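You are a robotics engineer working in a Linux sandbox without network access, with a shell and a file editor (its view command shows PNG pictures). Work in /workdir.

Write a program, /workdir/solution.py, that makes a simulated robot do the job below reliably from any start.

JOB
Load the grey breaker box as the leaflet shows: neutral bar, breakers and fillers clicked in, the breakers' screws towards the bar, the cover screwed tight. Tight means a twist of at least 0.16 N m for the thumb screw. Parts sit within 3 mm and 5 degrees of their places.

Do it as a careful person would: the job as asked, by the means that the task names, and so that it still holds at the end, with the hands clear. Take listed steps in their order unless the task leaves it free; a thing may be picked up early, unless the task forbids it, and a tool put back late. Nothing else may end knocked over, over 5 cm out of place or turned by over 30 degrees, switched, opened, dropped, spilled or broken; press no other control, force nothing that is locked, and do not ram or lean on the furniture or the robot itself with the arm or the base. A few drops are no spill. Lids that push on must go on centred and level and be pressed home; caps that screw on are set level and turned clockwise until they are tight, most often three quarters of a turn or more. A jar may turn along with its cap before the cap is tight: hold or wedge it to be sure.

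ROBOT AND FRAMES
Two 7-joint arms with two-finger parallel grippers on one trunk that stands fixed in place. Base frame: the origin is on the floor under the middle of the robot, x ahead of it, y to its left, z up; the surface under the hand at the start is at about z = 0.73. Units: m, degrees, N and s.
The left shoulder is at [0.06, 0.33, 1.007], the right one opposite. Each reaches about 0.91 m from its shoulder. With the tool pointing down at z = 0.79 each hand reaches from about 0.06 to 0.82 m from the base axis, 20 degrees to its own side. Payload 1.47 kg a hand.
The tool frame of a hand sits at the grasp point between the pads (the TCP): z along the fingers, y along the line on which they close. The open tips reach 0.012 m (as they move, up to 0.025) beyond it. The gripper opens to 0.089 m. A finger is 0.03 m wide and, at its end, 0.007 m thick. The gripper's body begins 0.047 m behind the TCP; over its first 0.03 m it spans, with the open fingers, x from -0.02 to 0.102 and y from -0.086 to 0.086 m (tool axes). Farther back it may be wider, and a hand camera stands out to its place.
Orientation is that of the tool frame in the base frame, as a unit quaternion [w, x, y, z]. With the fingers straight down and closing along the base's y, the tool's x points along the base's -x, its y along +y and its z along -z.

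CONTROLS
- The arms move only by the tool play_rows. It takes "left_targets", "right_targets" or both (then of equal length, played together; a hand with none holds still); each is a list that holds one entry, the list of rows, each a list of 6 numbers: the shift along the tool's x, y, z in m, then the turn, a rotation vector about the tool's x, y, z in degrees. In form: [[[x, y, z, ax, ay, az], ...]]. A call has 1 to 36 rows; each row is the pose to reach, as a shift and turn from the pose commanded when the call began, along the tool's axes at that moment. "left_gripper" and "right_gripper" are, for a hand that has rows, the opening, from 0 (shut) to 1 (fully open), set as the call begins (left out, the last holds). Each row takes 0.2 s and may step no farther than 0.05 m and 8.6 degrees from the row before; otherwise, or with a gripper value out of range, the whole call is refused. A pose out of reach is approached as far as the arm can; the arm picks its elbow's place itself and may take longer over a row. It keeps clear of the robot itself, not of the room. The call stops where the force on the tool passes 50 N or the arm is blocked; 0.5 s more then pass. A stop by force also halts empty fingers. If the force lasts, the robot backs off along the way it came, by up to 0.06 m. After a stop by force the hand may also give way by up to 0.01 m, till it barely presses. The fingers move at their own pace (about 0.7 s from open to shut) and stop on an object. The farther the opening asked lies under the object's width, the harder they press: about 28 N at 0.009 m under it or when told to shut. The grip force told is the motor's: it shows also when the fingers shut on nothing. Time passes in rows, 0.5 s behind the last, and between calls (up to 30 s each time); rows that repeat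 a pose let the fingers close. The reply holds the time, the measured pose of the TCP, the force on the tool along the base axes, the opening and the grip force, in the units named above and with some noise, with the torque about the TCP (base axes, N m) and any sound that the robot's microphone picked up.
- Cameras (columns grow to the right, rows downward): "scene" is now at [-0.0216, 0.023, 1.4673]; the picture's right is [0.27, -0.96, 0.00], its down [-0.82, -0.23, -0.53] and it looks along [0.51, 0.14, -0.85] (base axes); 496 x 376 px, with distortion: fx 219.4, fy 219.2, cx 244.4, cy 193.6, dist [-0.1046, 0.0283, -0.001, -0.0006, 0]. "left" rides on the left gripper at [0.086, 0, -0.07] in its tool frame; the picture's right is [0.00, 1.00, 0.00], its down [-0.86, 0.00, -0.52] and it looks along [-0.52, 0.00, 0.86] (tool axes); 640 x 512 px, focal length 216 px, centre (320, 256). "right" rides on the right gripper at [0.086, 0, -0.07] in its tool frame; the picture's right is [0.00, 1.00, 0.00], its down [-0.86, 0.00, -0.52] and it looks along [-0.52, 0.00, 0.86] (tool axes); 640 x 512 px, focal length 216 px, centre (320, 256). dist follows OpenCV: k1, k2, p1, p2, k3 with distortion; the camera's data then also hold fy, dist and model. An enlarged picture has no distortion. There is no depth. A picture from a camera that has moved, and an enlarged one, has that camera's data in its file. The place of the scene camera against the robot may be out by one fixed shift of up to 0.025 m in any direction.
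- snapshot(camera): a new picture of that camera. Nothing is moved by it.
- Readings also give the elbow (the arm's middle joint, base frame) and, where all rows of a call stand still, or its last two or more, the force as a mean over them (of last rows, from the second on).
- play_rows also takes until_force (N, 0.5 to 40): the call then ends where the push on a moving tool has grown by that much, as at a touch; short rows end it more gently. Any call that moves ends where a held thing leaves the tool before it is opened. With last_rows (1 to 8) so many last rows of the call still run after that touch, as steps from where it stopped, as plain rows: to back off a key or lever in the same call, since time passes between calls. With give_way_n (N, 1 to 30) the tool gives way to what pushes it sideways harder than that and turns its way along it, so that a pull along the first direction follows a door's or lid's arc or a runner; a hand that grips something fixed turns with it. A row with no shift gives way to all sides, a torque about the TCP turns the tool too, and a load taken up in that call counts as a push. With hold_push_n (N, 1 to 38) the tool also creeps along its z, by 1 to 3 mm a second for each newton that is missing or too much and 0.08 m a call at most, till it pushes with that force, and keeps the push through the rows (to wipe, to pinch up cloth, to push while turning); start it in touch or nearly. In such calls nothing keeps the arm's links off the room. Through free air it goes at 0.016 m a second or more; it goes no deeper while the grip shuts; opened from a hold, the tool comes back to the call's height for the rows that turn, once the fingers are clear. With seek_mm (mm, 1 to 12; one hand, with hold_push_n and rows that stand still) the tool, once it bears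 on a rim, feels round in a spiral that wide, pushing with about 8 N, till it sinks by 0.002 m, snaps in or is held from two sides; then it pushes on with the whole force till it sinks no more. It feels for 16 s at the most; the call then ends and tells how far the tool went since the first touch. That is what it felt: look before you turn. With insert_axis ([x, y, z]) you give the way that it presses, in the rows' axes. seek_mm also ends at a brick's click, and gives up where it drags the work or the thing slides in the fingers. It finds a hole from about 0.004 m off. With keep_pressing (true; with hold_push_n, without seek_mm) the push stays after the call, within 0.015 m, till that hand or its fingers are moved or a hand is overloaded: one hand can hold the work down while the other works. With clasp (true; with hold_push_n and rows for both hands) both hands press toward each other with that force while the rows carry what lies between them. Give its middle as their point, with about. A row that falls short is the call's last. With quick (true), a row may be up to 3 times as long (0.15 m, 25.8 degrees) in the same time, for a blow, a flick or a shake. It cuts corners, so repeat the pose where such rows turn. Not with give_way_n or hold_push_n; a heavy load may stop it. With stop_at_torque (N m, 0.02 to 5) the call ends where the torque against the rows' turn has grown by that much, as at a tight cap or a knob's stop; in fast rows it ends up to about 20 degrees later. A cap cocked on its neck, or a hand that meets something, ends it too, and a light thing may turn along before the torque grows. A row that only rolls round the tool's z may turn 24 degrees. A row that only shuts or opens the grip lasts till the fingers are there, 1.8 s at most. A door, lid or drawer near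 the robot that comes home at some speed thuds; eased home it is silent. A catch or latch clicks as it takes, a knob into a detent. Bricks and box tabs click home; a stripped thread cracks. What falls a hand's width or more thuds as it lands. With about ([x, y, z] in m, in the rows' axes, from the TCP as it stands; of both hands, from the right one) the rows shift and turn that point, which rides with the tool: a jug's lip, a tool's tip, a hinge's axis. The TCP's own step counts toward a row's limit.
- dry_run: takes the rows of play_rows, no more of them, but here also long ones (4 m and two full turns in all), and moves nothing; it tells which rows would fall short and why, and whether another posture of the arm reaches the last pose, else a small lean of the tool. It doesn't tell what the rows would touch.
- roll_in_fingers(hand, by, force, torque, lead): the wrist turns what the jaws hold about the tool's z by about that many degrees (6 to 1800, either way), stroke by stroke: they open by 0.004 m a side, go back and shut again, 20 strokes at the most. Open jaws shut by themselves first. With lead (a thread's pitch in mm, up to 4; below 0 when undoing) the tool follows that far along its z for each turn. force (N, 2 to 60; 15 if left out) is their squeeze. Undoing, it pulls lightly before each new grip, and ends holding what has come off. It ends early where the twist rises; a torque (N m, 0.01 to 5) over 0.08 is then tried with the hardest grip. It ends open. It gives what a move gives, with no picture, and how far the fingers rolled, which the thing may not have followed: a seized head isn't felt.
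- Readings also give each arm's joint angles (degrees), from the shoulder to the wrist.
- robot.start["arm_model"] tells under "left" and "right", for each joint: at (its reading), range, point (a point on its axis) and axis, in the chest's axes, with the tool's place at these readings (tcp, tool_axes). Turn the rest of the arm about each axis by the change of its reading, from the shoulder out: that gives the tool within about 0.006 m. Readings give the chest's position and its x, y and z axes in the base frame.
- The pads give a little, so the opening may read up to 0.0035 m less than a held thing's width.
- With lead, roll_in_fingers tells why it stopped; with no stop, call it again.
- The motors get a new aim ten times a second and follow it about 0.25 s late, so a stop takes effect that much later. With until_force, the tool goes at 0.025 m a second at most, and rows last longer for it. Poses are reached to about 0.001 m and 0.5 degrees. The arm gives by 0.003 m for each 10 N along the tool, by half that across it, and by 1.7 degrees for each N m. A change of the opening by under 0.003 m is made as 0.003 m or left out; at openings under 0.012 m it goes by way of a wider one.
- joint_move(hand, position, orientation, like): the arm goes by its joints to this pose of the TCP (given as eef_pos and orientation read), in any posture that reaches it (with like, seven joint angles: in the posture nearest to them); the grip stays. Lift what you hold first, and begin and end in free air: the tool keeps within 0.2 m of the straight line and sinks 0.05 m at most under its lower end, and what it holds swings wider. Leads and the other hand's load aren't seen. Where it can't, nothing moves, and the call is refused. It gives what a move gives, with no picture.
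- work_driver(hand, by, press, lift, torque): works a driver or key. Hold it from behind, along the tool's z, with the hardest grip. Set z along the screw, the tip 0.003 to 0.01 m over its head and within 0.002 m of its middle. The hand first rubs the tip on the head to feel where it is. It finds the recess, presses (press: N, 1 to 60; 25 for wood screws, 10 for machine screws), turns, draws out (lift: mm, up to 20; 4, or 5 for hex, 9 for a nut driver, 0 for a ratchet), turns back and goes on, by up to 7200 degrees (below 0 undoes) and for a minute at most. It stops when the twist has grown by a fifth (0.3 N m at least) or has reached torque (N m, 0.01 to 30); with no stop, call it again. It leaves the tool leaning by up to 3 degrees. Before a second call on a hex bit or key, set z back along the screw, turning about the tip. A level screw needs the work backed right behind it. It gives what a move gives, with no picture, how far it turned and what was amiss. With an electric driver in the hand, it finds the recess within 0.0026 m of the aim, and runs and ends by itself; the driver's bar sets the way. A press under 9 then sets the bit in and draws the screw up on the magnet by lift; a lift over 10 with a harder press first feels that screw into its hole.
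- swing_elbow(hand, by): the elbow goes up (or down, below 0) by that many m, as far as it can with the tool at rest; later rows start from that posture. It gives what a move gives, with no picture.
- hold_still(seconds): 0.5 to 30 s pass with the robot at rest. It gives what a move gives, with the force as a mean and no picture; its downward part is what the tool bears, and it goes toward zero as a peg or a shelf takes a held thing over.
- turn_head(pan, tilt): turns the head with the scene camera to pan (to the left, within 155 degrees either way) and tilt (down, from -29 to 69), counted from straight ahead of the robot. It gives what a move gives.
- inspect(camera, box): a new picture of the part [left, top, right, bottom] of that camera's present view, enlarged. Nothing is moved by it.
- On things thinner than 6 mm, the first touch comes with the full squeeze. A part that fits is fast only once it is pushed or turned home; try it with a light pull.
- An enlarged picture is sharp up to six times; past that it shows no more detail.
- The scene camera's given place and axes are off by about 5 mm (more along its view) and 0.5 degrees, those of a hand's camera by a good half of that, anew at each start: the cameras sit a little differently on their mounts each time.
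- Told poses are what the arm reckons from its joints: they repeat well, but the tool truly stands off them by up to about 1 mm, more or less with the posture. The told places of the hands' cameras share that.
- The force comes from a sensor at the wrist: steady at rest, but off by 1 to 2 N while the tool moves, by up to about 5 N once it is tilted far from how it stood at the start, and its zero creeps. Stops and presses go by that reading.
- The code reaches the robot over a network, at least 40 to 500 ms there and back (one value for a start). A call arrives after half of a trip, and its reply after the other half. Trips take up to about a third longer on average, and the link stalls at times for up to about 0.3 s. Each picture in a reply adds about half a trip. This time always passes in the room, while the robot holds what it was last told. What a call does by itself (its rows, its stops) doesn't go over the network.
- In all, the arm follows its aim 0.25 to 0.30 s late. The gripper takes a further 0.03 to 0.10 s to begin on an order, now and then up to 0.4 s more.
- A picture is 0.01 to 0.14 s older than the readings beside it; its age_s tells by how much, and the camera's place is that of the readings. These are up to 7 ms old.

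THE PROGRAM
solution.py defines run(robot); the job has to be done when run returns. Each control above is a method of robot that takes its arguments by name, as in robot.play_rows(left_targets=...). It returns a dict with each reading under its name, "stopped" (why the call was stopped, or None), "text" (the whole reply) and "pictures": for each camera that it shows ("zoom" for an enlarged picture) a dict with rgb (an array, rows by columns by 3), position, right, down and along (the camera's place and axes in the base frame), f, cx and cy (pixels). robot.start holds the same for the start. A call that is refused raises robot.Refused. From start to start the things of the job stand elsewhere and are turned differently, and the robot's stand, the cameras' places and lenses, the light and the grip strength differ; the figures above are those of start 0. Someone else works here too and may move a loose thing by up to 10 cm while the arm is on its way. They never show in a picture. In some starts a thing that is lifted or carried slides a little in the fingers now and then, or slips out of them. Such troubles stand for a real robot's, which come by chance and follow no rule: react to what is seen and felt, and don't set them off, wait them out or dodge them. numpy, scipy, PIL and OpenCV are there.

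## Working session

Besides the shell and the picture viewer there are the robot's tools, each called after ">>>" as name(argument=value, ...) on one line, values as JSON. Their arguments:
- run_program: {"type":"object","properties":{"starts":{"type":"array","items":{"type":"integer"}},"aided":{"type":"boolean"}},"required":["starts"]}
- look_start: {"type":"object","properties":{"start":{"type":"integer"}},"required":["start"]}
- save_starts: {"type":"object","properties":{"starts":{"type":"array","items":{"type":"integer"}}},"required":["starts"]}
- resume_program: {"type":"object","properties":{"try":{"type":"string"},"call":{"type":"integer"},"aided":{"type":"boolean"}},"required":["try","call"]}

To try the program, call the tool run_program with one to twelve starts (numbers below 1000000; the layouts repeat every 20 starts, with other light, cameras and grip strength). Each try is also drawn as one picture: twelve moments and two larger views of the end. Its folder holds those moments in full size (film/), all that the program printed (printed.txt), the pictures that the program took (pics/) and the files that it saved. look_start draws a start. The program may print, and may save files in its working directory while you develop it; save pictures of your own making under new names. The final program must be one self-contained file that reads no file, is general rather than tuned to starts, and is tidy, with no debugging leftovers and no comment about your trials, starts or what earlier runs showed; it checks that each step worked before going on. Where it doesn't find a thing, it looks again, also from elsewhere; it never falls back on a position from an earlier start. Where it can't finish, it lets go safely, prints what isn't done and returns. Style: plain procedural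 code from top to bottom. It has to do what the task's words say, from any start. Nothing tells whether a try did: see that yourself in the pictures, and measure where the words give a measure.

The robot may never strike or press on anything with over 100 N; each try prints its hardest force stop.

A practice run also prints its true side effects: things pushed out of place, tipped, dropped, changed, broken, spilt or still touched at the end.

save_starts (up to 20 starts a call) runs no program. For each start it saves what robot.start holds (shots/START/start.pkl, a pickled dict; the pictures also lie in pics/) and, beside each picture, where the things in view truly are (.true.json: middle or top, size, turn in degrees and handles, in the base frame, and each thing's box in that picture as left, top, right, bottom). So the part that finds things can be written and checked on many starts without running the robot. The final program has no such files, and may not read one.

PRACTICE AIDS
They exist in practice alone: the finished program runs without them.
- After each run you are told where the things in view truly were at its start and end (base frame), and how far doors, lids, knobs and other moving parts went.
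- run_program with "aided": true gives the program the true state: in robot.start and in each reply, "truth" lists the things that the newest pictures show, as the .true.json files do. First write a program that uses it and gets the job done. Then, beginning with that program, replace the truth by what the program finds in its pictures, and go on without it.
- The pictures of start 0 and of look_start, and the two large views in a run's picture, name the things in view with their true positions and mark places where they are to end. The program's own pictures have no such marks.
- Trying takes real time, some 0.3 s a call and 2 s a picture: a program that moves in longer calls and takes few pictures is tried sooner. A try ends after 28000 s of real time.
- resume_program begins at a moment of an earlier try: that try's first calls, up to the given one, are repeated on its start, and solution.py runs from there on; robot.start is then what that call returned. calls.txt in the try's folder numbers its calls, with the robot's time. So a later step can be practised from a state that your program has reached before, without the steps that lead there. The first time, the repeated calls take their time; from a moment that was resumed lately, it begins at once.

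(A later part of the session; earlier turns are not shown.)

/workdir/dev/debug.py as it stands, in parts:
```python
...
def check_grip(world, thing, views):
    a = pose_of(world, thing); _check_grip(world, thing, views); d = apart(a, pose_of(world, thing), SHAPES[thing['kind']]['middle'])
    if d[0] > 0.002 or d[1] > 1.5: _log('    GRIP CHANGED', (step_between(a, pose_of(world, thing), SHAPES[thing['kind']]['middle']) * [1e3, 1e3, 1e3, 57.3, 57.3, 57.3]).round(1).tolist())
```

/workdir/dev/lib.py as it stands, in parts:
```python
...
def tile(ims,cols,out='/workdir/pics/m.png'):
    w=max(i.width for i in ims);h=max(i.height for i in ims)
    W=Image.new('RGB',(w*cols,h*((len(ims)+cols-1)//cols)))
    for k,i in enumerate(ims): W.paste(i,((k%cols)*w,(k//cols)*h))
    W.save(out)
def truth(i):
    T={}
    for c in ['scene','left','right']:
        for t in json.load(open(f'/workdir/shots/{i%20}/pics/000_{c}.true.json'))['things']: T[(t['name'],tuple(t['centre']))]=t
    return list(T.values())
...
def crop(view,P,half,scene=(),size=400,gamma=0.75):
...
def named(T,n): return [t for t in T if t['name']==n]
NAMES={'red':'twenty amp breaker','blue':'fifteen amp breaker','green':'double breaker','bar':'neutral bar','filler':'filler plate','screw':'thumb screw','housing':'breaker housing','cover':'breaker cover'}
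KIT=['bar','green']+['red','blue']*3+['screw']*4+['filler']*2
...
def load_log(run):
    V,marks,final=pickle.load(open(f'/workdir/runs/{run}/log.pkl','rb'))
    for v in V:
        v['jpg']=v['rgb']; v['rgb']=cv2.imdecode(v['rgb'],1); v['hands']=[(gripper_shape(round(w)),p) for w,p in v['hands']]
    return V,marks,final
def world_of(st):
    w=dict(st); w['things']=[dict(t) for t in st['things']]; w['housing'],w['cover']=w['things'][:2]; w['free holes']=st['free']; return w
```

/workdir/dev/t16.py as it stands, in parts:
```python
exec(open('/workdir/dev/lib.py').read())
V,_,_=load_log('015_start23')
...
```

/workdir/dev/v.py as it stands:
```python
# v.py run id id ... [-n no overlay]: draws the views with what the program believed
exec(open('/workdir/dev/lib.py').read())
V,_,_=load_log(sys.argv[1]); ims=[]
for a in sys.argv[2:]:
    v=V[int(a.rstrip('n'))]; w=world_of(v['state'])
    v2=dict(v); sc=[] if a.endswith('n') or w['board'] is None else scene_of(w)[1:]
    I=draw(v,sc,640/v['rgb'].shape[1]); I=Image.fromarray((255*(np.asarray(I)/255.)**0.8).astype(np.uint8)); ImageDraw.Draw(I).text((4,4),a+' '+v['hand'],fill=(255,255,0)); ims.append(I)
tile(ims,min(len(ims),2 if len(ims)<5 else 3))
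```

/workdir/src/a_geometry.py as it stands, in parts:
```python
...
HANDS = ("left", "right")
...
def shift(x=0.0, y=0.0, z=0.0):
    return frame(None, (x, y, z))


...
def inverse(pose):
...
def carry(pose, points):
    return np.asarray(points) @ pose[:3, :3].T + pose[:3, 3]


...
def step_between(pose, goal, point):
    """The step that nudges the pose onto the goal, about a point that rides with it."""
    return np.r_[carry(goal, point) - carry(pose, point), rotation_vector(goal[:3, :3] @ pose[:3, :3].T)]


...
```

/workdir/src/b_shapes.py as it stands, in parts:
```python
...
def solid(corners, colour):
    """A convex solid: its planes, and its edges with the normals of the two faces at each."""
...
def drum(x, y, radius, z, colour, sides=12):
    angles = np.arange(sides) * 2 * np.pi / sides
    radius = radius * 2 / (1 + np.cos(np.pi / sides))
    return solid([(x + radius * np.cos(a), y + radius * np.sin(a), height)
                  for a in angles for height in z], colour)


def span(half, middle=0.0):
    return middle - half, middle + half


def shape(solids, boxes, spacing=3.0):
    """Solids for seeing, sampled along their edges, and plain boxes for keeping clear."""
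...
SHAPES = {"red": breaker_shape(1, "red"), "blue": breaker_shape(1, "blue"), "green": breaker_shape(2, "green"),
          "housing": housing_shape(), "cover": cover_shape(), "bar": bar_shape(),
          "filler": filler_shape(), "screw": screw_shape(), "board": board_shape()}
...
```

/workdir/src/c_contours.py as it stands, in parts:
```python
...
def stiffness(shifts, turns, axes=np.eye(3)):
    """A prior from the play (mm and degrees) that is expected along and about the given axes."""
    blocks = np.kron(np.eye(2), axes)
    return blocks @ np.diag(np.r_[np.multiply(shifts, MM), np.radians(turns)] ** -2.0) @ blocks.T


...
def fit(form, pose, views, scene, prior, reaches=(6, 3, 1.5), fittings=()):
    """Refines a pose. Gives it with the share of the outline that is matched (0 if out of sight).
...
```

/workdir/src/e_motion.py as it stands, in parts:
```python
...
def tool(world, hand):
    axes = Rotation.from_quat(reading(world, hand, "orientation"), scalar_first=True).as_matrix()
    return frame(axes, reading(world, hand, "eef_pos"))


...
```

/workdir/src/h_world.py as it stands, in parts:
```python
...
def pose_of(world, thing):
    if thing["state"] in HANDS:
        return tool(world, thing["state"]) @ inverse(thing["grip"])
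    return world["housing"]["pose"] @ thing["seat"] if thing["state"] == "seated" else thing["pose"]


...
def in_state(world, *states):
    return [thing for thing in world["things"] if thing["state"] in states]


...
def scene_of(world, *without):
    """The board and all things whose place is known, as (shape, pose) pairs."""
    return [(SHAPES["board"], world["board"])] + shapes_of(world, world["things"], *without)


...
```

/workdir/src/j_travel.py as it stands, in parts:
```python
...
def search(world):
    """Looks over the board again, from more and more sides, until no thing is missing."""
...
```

```bash
cd /workdir; for s in 40 41 42 43 44 45 46 47 48 49; do echo "== $s"; grep -B1 "GRIP CH" runs/017_start$s/debug.txt | grep -v "^--" | paste - - | sed 's/   */ /g; s/, /,/g; s/quick//; s/GRIP CHANGED/->/' | awk '{print $1,$3,$4,$5,$9}' | head -5 | tr '\n' ';' ; echo; done;  python dev/v.py 017_start44 73 71
```

```text
== 40
210.8 green [0.0,0.61] 210.8 ;291.8 red [0.12] 291.8 ;830.0 screw [70] 0.56 [-2.7,0.4,-2.1,-0.8,-6.5,0.0];1073.5 screw [94] 0.66 [-0.5,-3.3,-3.8,1.5,-0.2,0.0];1287.7 screw [100] 0.69 [-0.2,-1.4,-2.1,4.4,-0.6,0.0];
== 41
279.5 green [0.0,0.04] 279.5 ;631.4 red [0.35] 631.4 ;756.2 blue [0.17,0.68] 756.2 ;
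== 42
454.0 red [0.7,0.0] 454.0 ;619.5 blue [0.35] 619.5 ;737.6 screw [83] 0.48 [-3.7,0.1,-3.8,0.0,-2.6,-0.0];1125.3 screw [141] 0.58 [-2.6,5.0,-4.1,-2.1,-1.2,-0.0];
== 43
373.7 blue [0.06] 373.7 ;501.7 red [0.0,-0.7] FLIPPED ;547.7 red [0.34] 547.7 ;591.5 red [0.27] 591.5 ;879.6 screw [81] 0.50 [-2.2,-0.8,-7.4,2.3,-4.1,0.0];
== 44
695.1 screw [73] 0.50 [-1.3,2.2,-4.7,-0.2,-0.1,-0.0];874.4 screw [89] 0.63 [-2.6,-0.3,-3.9,0.0,0.2,0.0];
== 45
621.9 red [0.7,0.0] 621.9 ;661.0 red [0.35] 661.0 ;780.4 blue [0.7,0.0] 780.4 ;1233.7 screw [187] 0.39 [-2.3,2.7,-5.2,-3.7,-2.0,-0.0];
== 46
112.3 bar [22,23] 0.56 [-1.9,0.9,0.6,-0.0,0.3,-0.3];639.1 screw [67] 0.45 [-4.5,-0.1,-4.1,0.2,-2.6,-0.0];786.9 screw [123] 0.55 [-5.1,-0.1,-4.0,0.1,-1.2,-0.0];1424.4 screw [246] 0.69 [0.6,-3.2,4.0,10.3,-0.0,-0.0];
== 47
348.7 blue [0.02] 348.7 ;727.1 screw [69] 0.55 [-1.8,2.5,-4.3,-0.5,-0.3,-0.0];948.4 screw [93] 0.50 [-3.3,-4.8,-4.6,-2.1,1.4,0.0];
== 48
744.5 screw [89] 0.44 [-2.6,-0.0,-6.2,0.0,-4.3,0.0];798.4 screw [99] 0.31 [-3.2,5.1,-9.5,-6.4,-3.7,0.0];836.2 screw [107] 0.67 [0.1,-4.5,3.3,-4.8,0.0,0.0];1046.7 screw [133] 0.52 [-1.4,-2.3,-4.0,1.9,-1.1,0.0];1111.5 screw [139] 0.58 [-2.8,5.1,-5.2,2.1,1.1,0.0];
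== 49
489.2 red [0.35] 489.2 ;790.1 screw [81] 0.48 [-1.7,4.6,-4.9,-0.5,-0.2,0.0];1043.2 screw [117] 0.52 [-1.6,4.0,-4.9,-0.6,-0.3,0.0];1315.2 screw [155] 0.48 [-2.0,-0.7,-4.8,1.3,-2.4,-0.0];1643.1 screw [207] 0.48 [-0.7,2.7,-4.6,-3.3,-1.8,0.0];
```

View /workdir/pics/m.png

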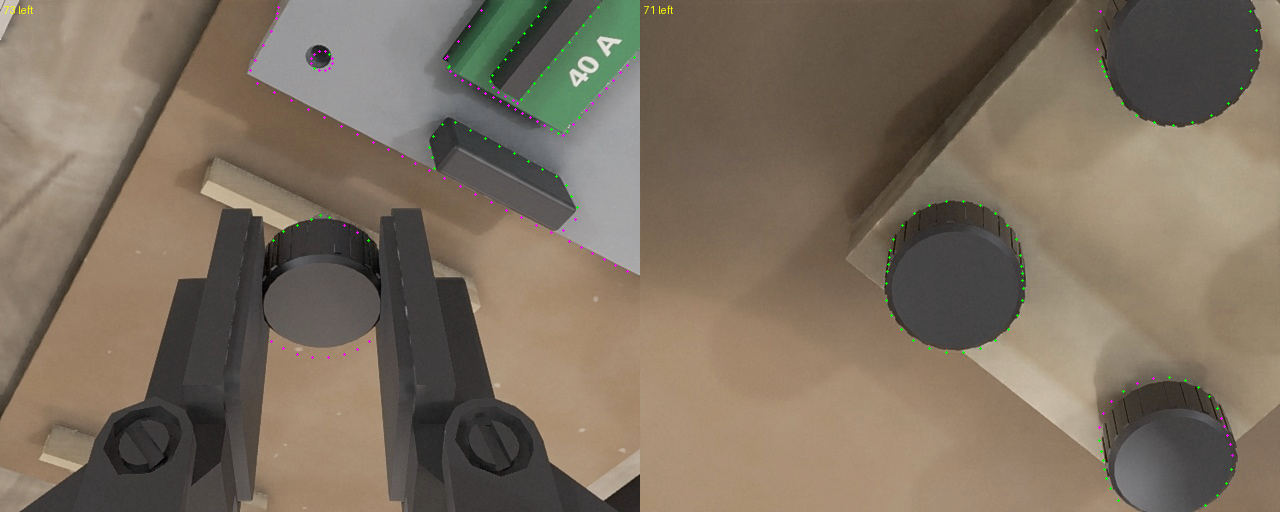

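```bash
cd /workdir; cat > dev/t17.py <<'E'
exec(open('/workdir/dev/lib.py').read())
print(named(truth(4),'thumb screw')[0])
C=[]
for s,i in ((44,73),(40,70),(42,83),(43,81),(46,67),(47,69),(48,89),(49,81),(45,187)):
    V,_,_=load_log(f'017_start{s}'); v=V[i]; w=world_of(v['state']); t=in_state(w,*HANDS)[0]
    C.append((v,pose_of(w,t),scene_of(w,t),tool(w,t['state'])))
    if s==44: V44=V
def head(R,z0,z1,ci,ch,bi,bh):
    A=np.arange(24)*2*np.pi/24
    return shape([drum(0,0,2.8,(0,z0),'grey',8),solid([(r*np.cos(a),r*np.sin(a),z) for a in A for r,z in ((R-bi,z0),(R,z0+bh),(R,z1-ch),(R-ci,z1))],'black')],[(span(3),span(3),(0,13))],1.5)
def score(p):
    f=head(*p); r=[fit(f,P,[v],sc,stiffness((1.5,.7,.3),(.1,.1,.1),own[:3,:3]),(3,2,1.5)) for v,P,sc,own in C]
    return np.array([q for _,q in r]),[ (inverse(own)@Q-inverse(own)@P)[:3,3]*1000 for (Q,_),(v,P,sc,own) in zip(r,C)]
for p in [(11.4,13,25,0,0,0,0),(11.4,13,25,1.5,1.5,0,0),(11.4,13,24,1,1.5,0,0),(11.4,13,24,1.2,1.2,0,0),(11.4,12,24,1.2,1.2,1.2,1.2),(11.4,12,24,1.5,1.5,1.5,1.5),(11.4,13,25,1.5,1.5,1.5,1.5),(11.4,13,24,1.2,1.2,1.2,1.2),(11.4,14,24,1.2,1.2,0,0),(11.4,13,23,1.2,1.2,0,0)]:
    q,d=score(p); print(p,q.mean().round(2),q.min().round(2),np.mean(d,0).round(2),np.std(d,0).round(2))
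E
python dev/t17.py; for s in 41 42 43 45 49; do grep -B3 "GRIP CH" runs/017_start$s/debug.txt | grep -v "way\|#\|^--\|plan\|HAND" | grep -v screw | sed 's/   */ /g; s/, /,/g; s/quick//' | paste - - | grep -v "GRIP.*GRIP" | head -4; done
```

```text
{'name': 'thumb screw', 'centre': [0.464, -0.233, 0.761], 'size': [0.023, 0.023, 0.025], 'yaw': -92.0, 'tilt': 0, 'foot_top_z': [0.749, 0.774], 'box': [302, 215, 316, 231]}
(11.4, 13, 25, 0, 0, 0, 0) 0.51 0.4 [ 0.35 -0.05  0.07] [0.95 0.24 0.03]
(11.4, 13, 25, 1.5, 1.5, 0, 0) 0.85 0.62 [ 0.05 -0.01  0.04] [1.38 0.43 0.07]
(11.4, 13, 24, 1, 1.5, 0, 0) 0.87 0.78 [-0.18 -0.02 -0.02] [1.42 0.42 0.08]
(11.4, 13, 24, 1.2, 1.2, 0, 0) 0.87 0.8 [-0.23 -0.02 -0.03] [1.43 0.42 0.09]
(11.4, 12, 24, 1.2, 1.2, 1.2, 1.2) 0.86 0.82 [-0.15 -0.03 -0.03] [1.43 0.4  0.09]
(11.4, 12, 24, 1.5, 1.5, 1.5, 1.5) 0.76 0.67 [-0.16 -0.03 -0.07] [1.42 0.36 0.08]
(11.4, 13, 25, 1.5, 1.5, 1.5, 1.5) 0.81 0.76 [ 0.67 -0.02 -0.01] [1.42 0.39 0.08]
(11.4, 13, 24, 1.2, 1.2, 1.2, 1.2) 0.71 0.62 [ 0.19 -0.04 -0.05] [1.43 0.33 0.08]
(11.4, 14, 24, 1.2, 1.2, 0, 0) 0.74 0.65 [ 0.14 -0.03 -0.05] [1.44 0.35 0.08]
(11.4, 13, 23, 1.2, 1.2, 0, 0) 0.67 0.57 [-0.65 -0.05 -0.09] [1.37 0.28 0.07]
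 279.5 fit green [50,51] 0.72 [1.0,1.9,0.3,-0.1,-0.1,-0.2] 	 279.5 GRIP CHANGED [1.0,1.9,0.3,-0.1,-0.1,-0.2]
 631.4 fit red [89] 0.28 [-0.2,-0.1,-0.1,0.1,-0.0,0.0] 	 631.4 GRIP CHANGED [-0.3,-2.4,-7.5,-2.1,0.0,0.1]
 756.2 fit blue [98,99] 0.87 [0.7,2.1,-0.3,0.3,0.1,0.1] 	 756.2 GRIP CHANGED [0.7,2.1,-0.3,0.3,0.1,0.1]
 454.0 fit red [46,47] 0.56 [0.0,1.8,-1.0,-0.3,-0.0,0.0] 	 454.0 GRIP CHANGED [0.1,1.1,-1.6,-4.6,-0.2,0.1]
 619.5 fit blue [59] 0.34 [-0.4,0.4,-0.2,0.1,0.0,-0.0] 	 619.5 GRIP CHANGED [0.0,-1.1,-5.7,-1.8,-0.1,0.1]
 373.7 fit blue [39] 0.53 [-1.1,-2.2,-0.5,0.2,-0.1,0.0] 	 373.7 GRIP CHANGED [-0.8,0.7,-4.9,-1.1,-0.1,-0.0]
 501.7 fit red [46,47] 0.75 [-0.7,-1.0,-0.6,-0.1,-0.1,-0.1] 	 501.7 GRIP CHANGED [-0.7,-1.0,-0.6,0.2,127.2,-127.4]
 547.7 fit red [51] 0.83 [-0.7,2.0,-0.9,-0.2,0.1,-0.0] 	 547.7 GRIP CHANGED [-0.7,2.0,-0.9,-0.2,0.1,-0.0]
 591.5 fit red [53] 0.27 [-0.0,-0.1,0.0,0.0,-0.0,0.0] 	 591.5 GRIP CHANGED [0.3,-0.9,-9.1,1.0,-0.1,-0.0]
 621.9 fit red [61,62] 0.45 [-0.0,-0.2,-1.2,-0.5,0.1,-0.1] 	 621.9 GRIP CHANGED [0.1,1.8,-2.0,-5.5,-0.1,-0.1]
 661.0 fit red [66] 0.78 [-0.8,-1.9,-0.4,0.0,-0.1,-0.0] 	 661.0 GRIP CHANGED [-0.8,-1.9,-0.4,0.0,-0.1,-0.0]
 780.4 fit blue [73,74] 0.48 [0.1,-0.7,-1.2,-0.9,-0.0,0.0] 	 780.4 GRIP CHANGED [-0.0,0.2,-2.2,-4.5,-0.0,0.0]
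1233.7 GRIP CHANGED [-2.3,2.7,-5.2,-3.7,-2.0,-0.0]	
 489.2 fit red [51] 0.77 [0.6,2.0,-0.2,0.1,-0.1,0.0] 	 489.2 GRIP CHANGED [0.6,2.0,-0.2,0.1,-0.1,0.0]
```

```bash
cd /workdir; cat > dev/touch.py <<'E'
import re,sys,glob
for f in sorted(glob.glob(f'/workdir/runs/{sys.argv[1]}_start*/debug.txt')):
    L=open(f).read().split('\n'); out=[]; cur=None; prev=None
    for l in L:
        if 'LOWER_INTO' in l: cur=[l.split()[2][:3]+'@%d'%float(l.split()[0]),[]]; out.append(cur); n=0; continue
        if 'PRESS_HOME' in l: out.append(['PH',[]]); cur=None; continue
        if re.search(r' [A-Z_]{5,} ',l+' ') and 'STOP' not in l: cur=None
        h=re.search(r'heard: ([a-z, ]*[a-z])',l); m=re.search(r'#\d+ play . \[([-\d.]+), ([-\d.]+), ([-\d.]+)\] F\[([-\d.]+), ([-\d.]+), ([-\d.]+)',l)
        if m and cur:
            z=float(m[3]); n+=1
            if 'STOP' in l and prev: cur[1].append('%.1f'%(z-prev+11) if n>2 else 'hi')
            prev=z
        if h and out: out[-1][1].append(h[1][0].upper()+('%d'%float(m[6]) if m else ''))
    print(f.split('/')[3][4:],' '.join(a+':'+','.join(b) for a,b in out if len(sys.argv)<3 or a[:3] in sys.argv[2] or a=='PH')[:700])
E
python dev/touch.py 017
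```

```text
start40 bar@154:1.2,S6 gre@235:2.0,S18 red@291:1.9,S23 blu@356:0.8,S22 red@441:1.7,S16 red@528:1.6,S26 blu@593:1.8,S25 blu@677:1.9,S16 scr@839:-1.5 scr@1081:-0.8 scr@1287:-0.3 scr@1487:0.3
start41 bar@230:2.1,S13 gre@326:3.3,S22 red@376:1.7,S22 blu@468:0.4,S19 red@549:2.7,S19 red@631:1.2,S13 blu@703:2.8,S13 blu@780:1.4,S16
start42 bar@139:1.2,S6 gre@214:1.4 PH:S29 red@303:1.5,S22 blu@351:1.1,S22 red@397:1.3,S16 red@474:2.1,S26 blu@531:0.6,S23 blu@619:0.6,S21 scr@737:-2.6 scr@778:-0.6 scr@1079:2.2 scr@1116:hi scr@1125:11.1,11.0,11.2,11.0,10.7,11.0 scr@1151:11.2,10.9,11.3,11.0,11.0,11.1 scr@1177:11.0,11.0,11.1,11.0,10.8,11.0 scr@1203:10.7,11.0,10.9,11.0,10.9,11.0
start43 bar@169:0.1,S11 gre@257:1.8,S23 red@320:1.7,S23 blu@373:4.3,2.8,S23 red@436:0.8,S18 red@547:7.0,7.9,3.9,8.3,3.7,8.3 red@591:1.6,S22 blu@655:0.5,S22 blu@746:2.4,S19 scr@879:-1.9 scr@1102:-2.0 scr@1297:-0.9 scr@1703:9.5,10.1,6.8,9.5,8.0,8.9 scr@1736:7.2,8.8,7.5,8.5,8.7,9.2 scr@1771:8.9,8.5,8.4,9.4,8.1,8.4
start44 bar@147:0.1,S15 gre@211:0.7,S24 red@255:2.5,S15 blu@293:4.1,4.0,3.6,3.6,1.2,S22 red@352:3.0,4.5,4.3,4.7,0.8,S25 red@446:2.2,S23 blu@496:3.2,S19 blu@607:1.7,S17 scr@695:-0.5 scr@874:9.7,9.6,10.8,9.7,10.5,9.2 scr@902:10.4,10.2,10.5,9.0,9.6,8.4 scr@929:9.2,10.2,10.6,9.0,10.3,9.1 scr@957:9.1,9.4,9.8,9.1,10.6,8.8 scr@985:9.3,9.4,10.3,9.1,10.5,9.1 scr@1013:9.5,9.8,10.2,9.4,8.8,6.3 scr@1042:8.4,7.1,9.2,7.4,8.4,5.8
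start45 bar@276:1.9,S8 gre@349:1.1,S28 red@401:1.2,S23 blu@482:1.3,S21 red@560:2.5,S19 red@661:3.8,3.8,3.9,4.0,3.6,5.5 red@692:3.1,5.8,3.4,3.7,4.1,8.6 red@722:2.9,S18 blu@807:2.1,S23 blu@888:1.0,S18 scr@1015:0.0 scr@1233:-0.9
start46 bar@132:0.8,S11 gre@199:1.8,S17 red@243:1.0,S17 blu@293:1.9,S20 red@338:1.0,S11 red@415:1.0,S22 blu@463:1.2,S25 blu@552:2.0,S21 scr@639:1.6 scr@786:1.3
start47 bar@158:-2.3,S0 gre@239:1.8,S20 red@298:1.1,S21 blu@348:1.5,S23 red@399:0.2,S22 red@480:2.0,S19 blu@560:1.4,S19 blu@636:2.5,S20 scr@727:-0.2 scr@948:-0.3
start48 bar@134:0.1,S0 gre@233:2.4,S26 red@288:1.2,S21 blu@336:2.6,S14 red@381:2.5,S23 red@461:2.6,S16 blu@509:2.0,S19,T0 blu@646:1.0,S23 scr@750:-1.0 scr@836:0.5 scr@1046:0.3 scr@1084:11.1,11.0,11.1,11.0,11.3,11.2 scr@1111:8.5,9.0,8.8,9.1,9.2,7.8 scr@1141:7.7,8.1,8.1,7.9,7.6,7.4 scr@1171:8.6,8.1,8.1,8.0,7.7,8.6 scr@1201:8.2,7.7,7.6,8.2,7.5,8.0 scr@1230:8.5,7.7,7.7,7.8,7.8,7.2
start49 bar@148:0.8,S14 gre@224:0.7,S17 red@276:0.2,S17 blu@321:0.9,S23 red@406:1.2,S19 red@489:2.4,S19 blu@570:0.8,S16 blu@675:1.9,S24 scr@790:0.2 scr@1043:-0.7 scr@1315:-3.2 scr@1604:0.2 scr@1643:-0.8,T
```

```bash
cd /workdir; cat > dev/t18.py <<'E'
exec(open('/workdir/dev/lib.py').read())
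ims=[]
for s,i in ((41,89),(42,59),(43,39),(43,53),(43,51),(45,66),(49,51)):
    V,_,_=load_log(f'017_start{s}'); v=V[i]; w=world_of(v['state']); t=in_state(w,*HANDS)[0]
    form=SHAPES[t['kind']]; P=pose_of(w,t); own=tool(w,t['state']); sc=scene_of(w,t)
    print(s,i,t['kind'],end=' ')
    for pr in (stiffness((1.5,.7,10),(.3,.5,.3),own[:3,:3]),stiffness((10,1,10),(.5,20,.5),own[:3,:3])):
        Q,q=max((fit(form,own@shift(z=z)@inverse(t['grip']),[v],sc,pr,(4,3,2,1.5)) for z in (0,.004,.008,.012)),key=lambda r:r[1])
        print('%.2f'%q,(step_between(inverse(own)@P,inverse(own)@Q,np.zeros(3))*[1e3,1e3,1e3,57.3,57.3,57.3]).round(1),end=' ')
        if len(ims)<6 and (s,i) in ((41,89),(43,39),(43,53)): ims.append(crop(v,carry(P,form['middle']),0.05,[(form,Q)]+sc,420))
    print()
tile(ims[0::2]+ims[1::2],3)
E
python dev/t18.py
```

```text
41 89 red 0.80 [-1.8 -0.3  7.6  0.  -0.1 -0. ] 0.85 [-3.8 -0.1  7.6 -0.1 -2.1 -0.1] 
42 59 blue 0.71 [-0.8 -0.   5.9 -0.  -0.2 -0. ] 0.78 [-2.2  0.   5.7 -0.1 -1.8 -0.1] 
43 39 blue 0.84 [-0.6  0.7  4.6  0.1  0.1 -0. ] 0.86 [ 0.   0.7  4.9  0.1  1.1 -0. ] 
43 53 red 0.76 [-0.5  0.2  8.4 -0.   0.1  0. ] 0.78 [-0.1  0.3  9.  -0.1  1.2  0. ] 
43 51 red 0.88 [ 0.1 -0.3  3.  -0.  -0.1  0. ] 0.90 [-1.  -0.2  2.7 -0.  -1.6  0. ] 
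45 66 red 0.88 [ 1.   1.1  2.2  0.   0.1 -0. ] 0.90 [ 1.2  1.1  2.3  0.   0.5 -0. ] 
49 51 red 0.76 [ 1.8  0.8  0.8 -0.1  0.1 -0. ] 0.86 [ 3.5  0.9  1.3 -0.2  2.4 -0. ] 
```

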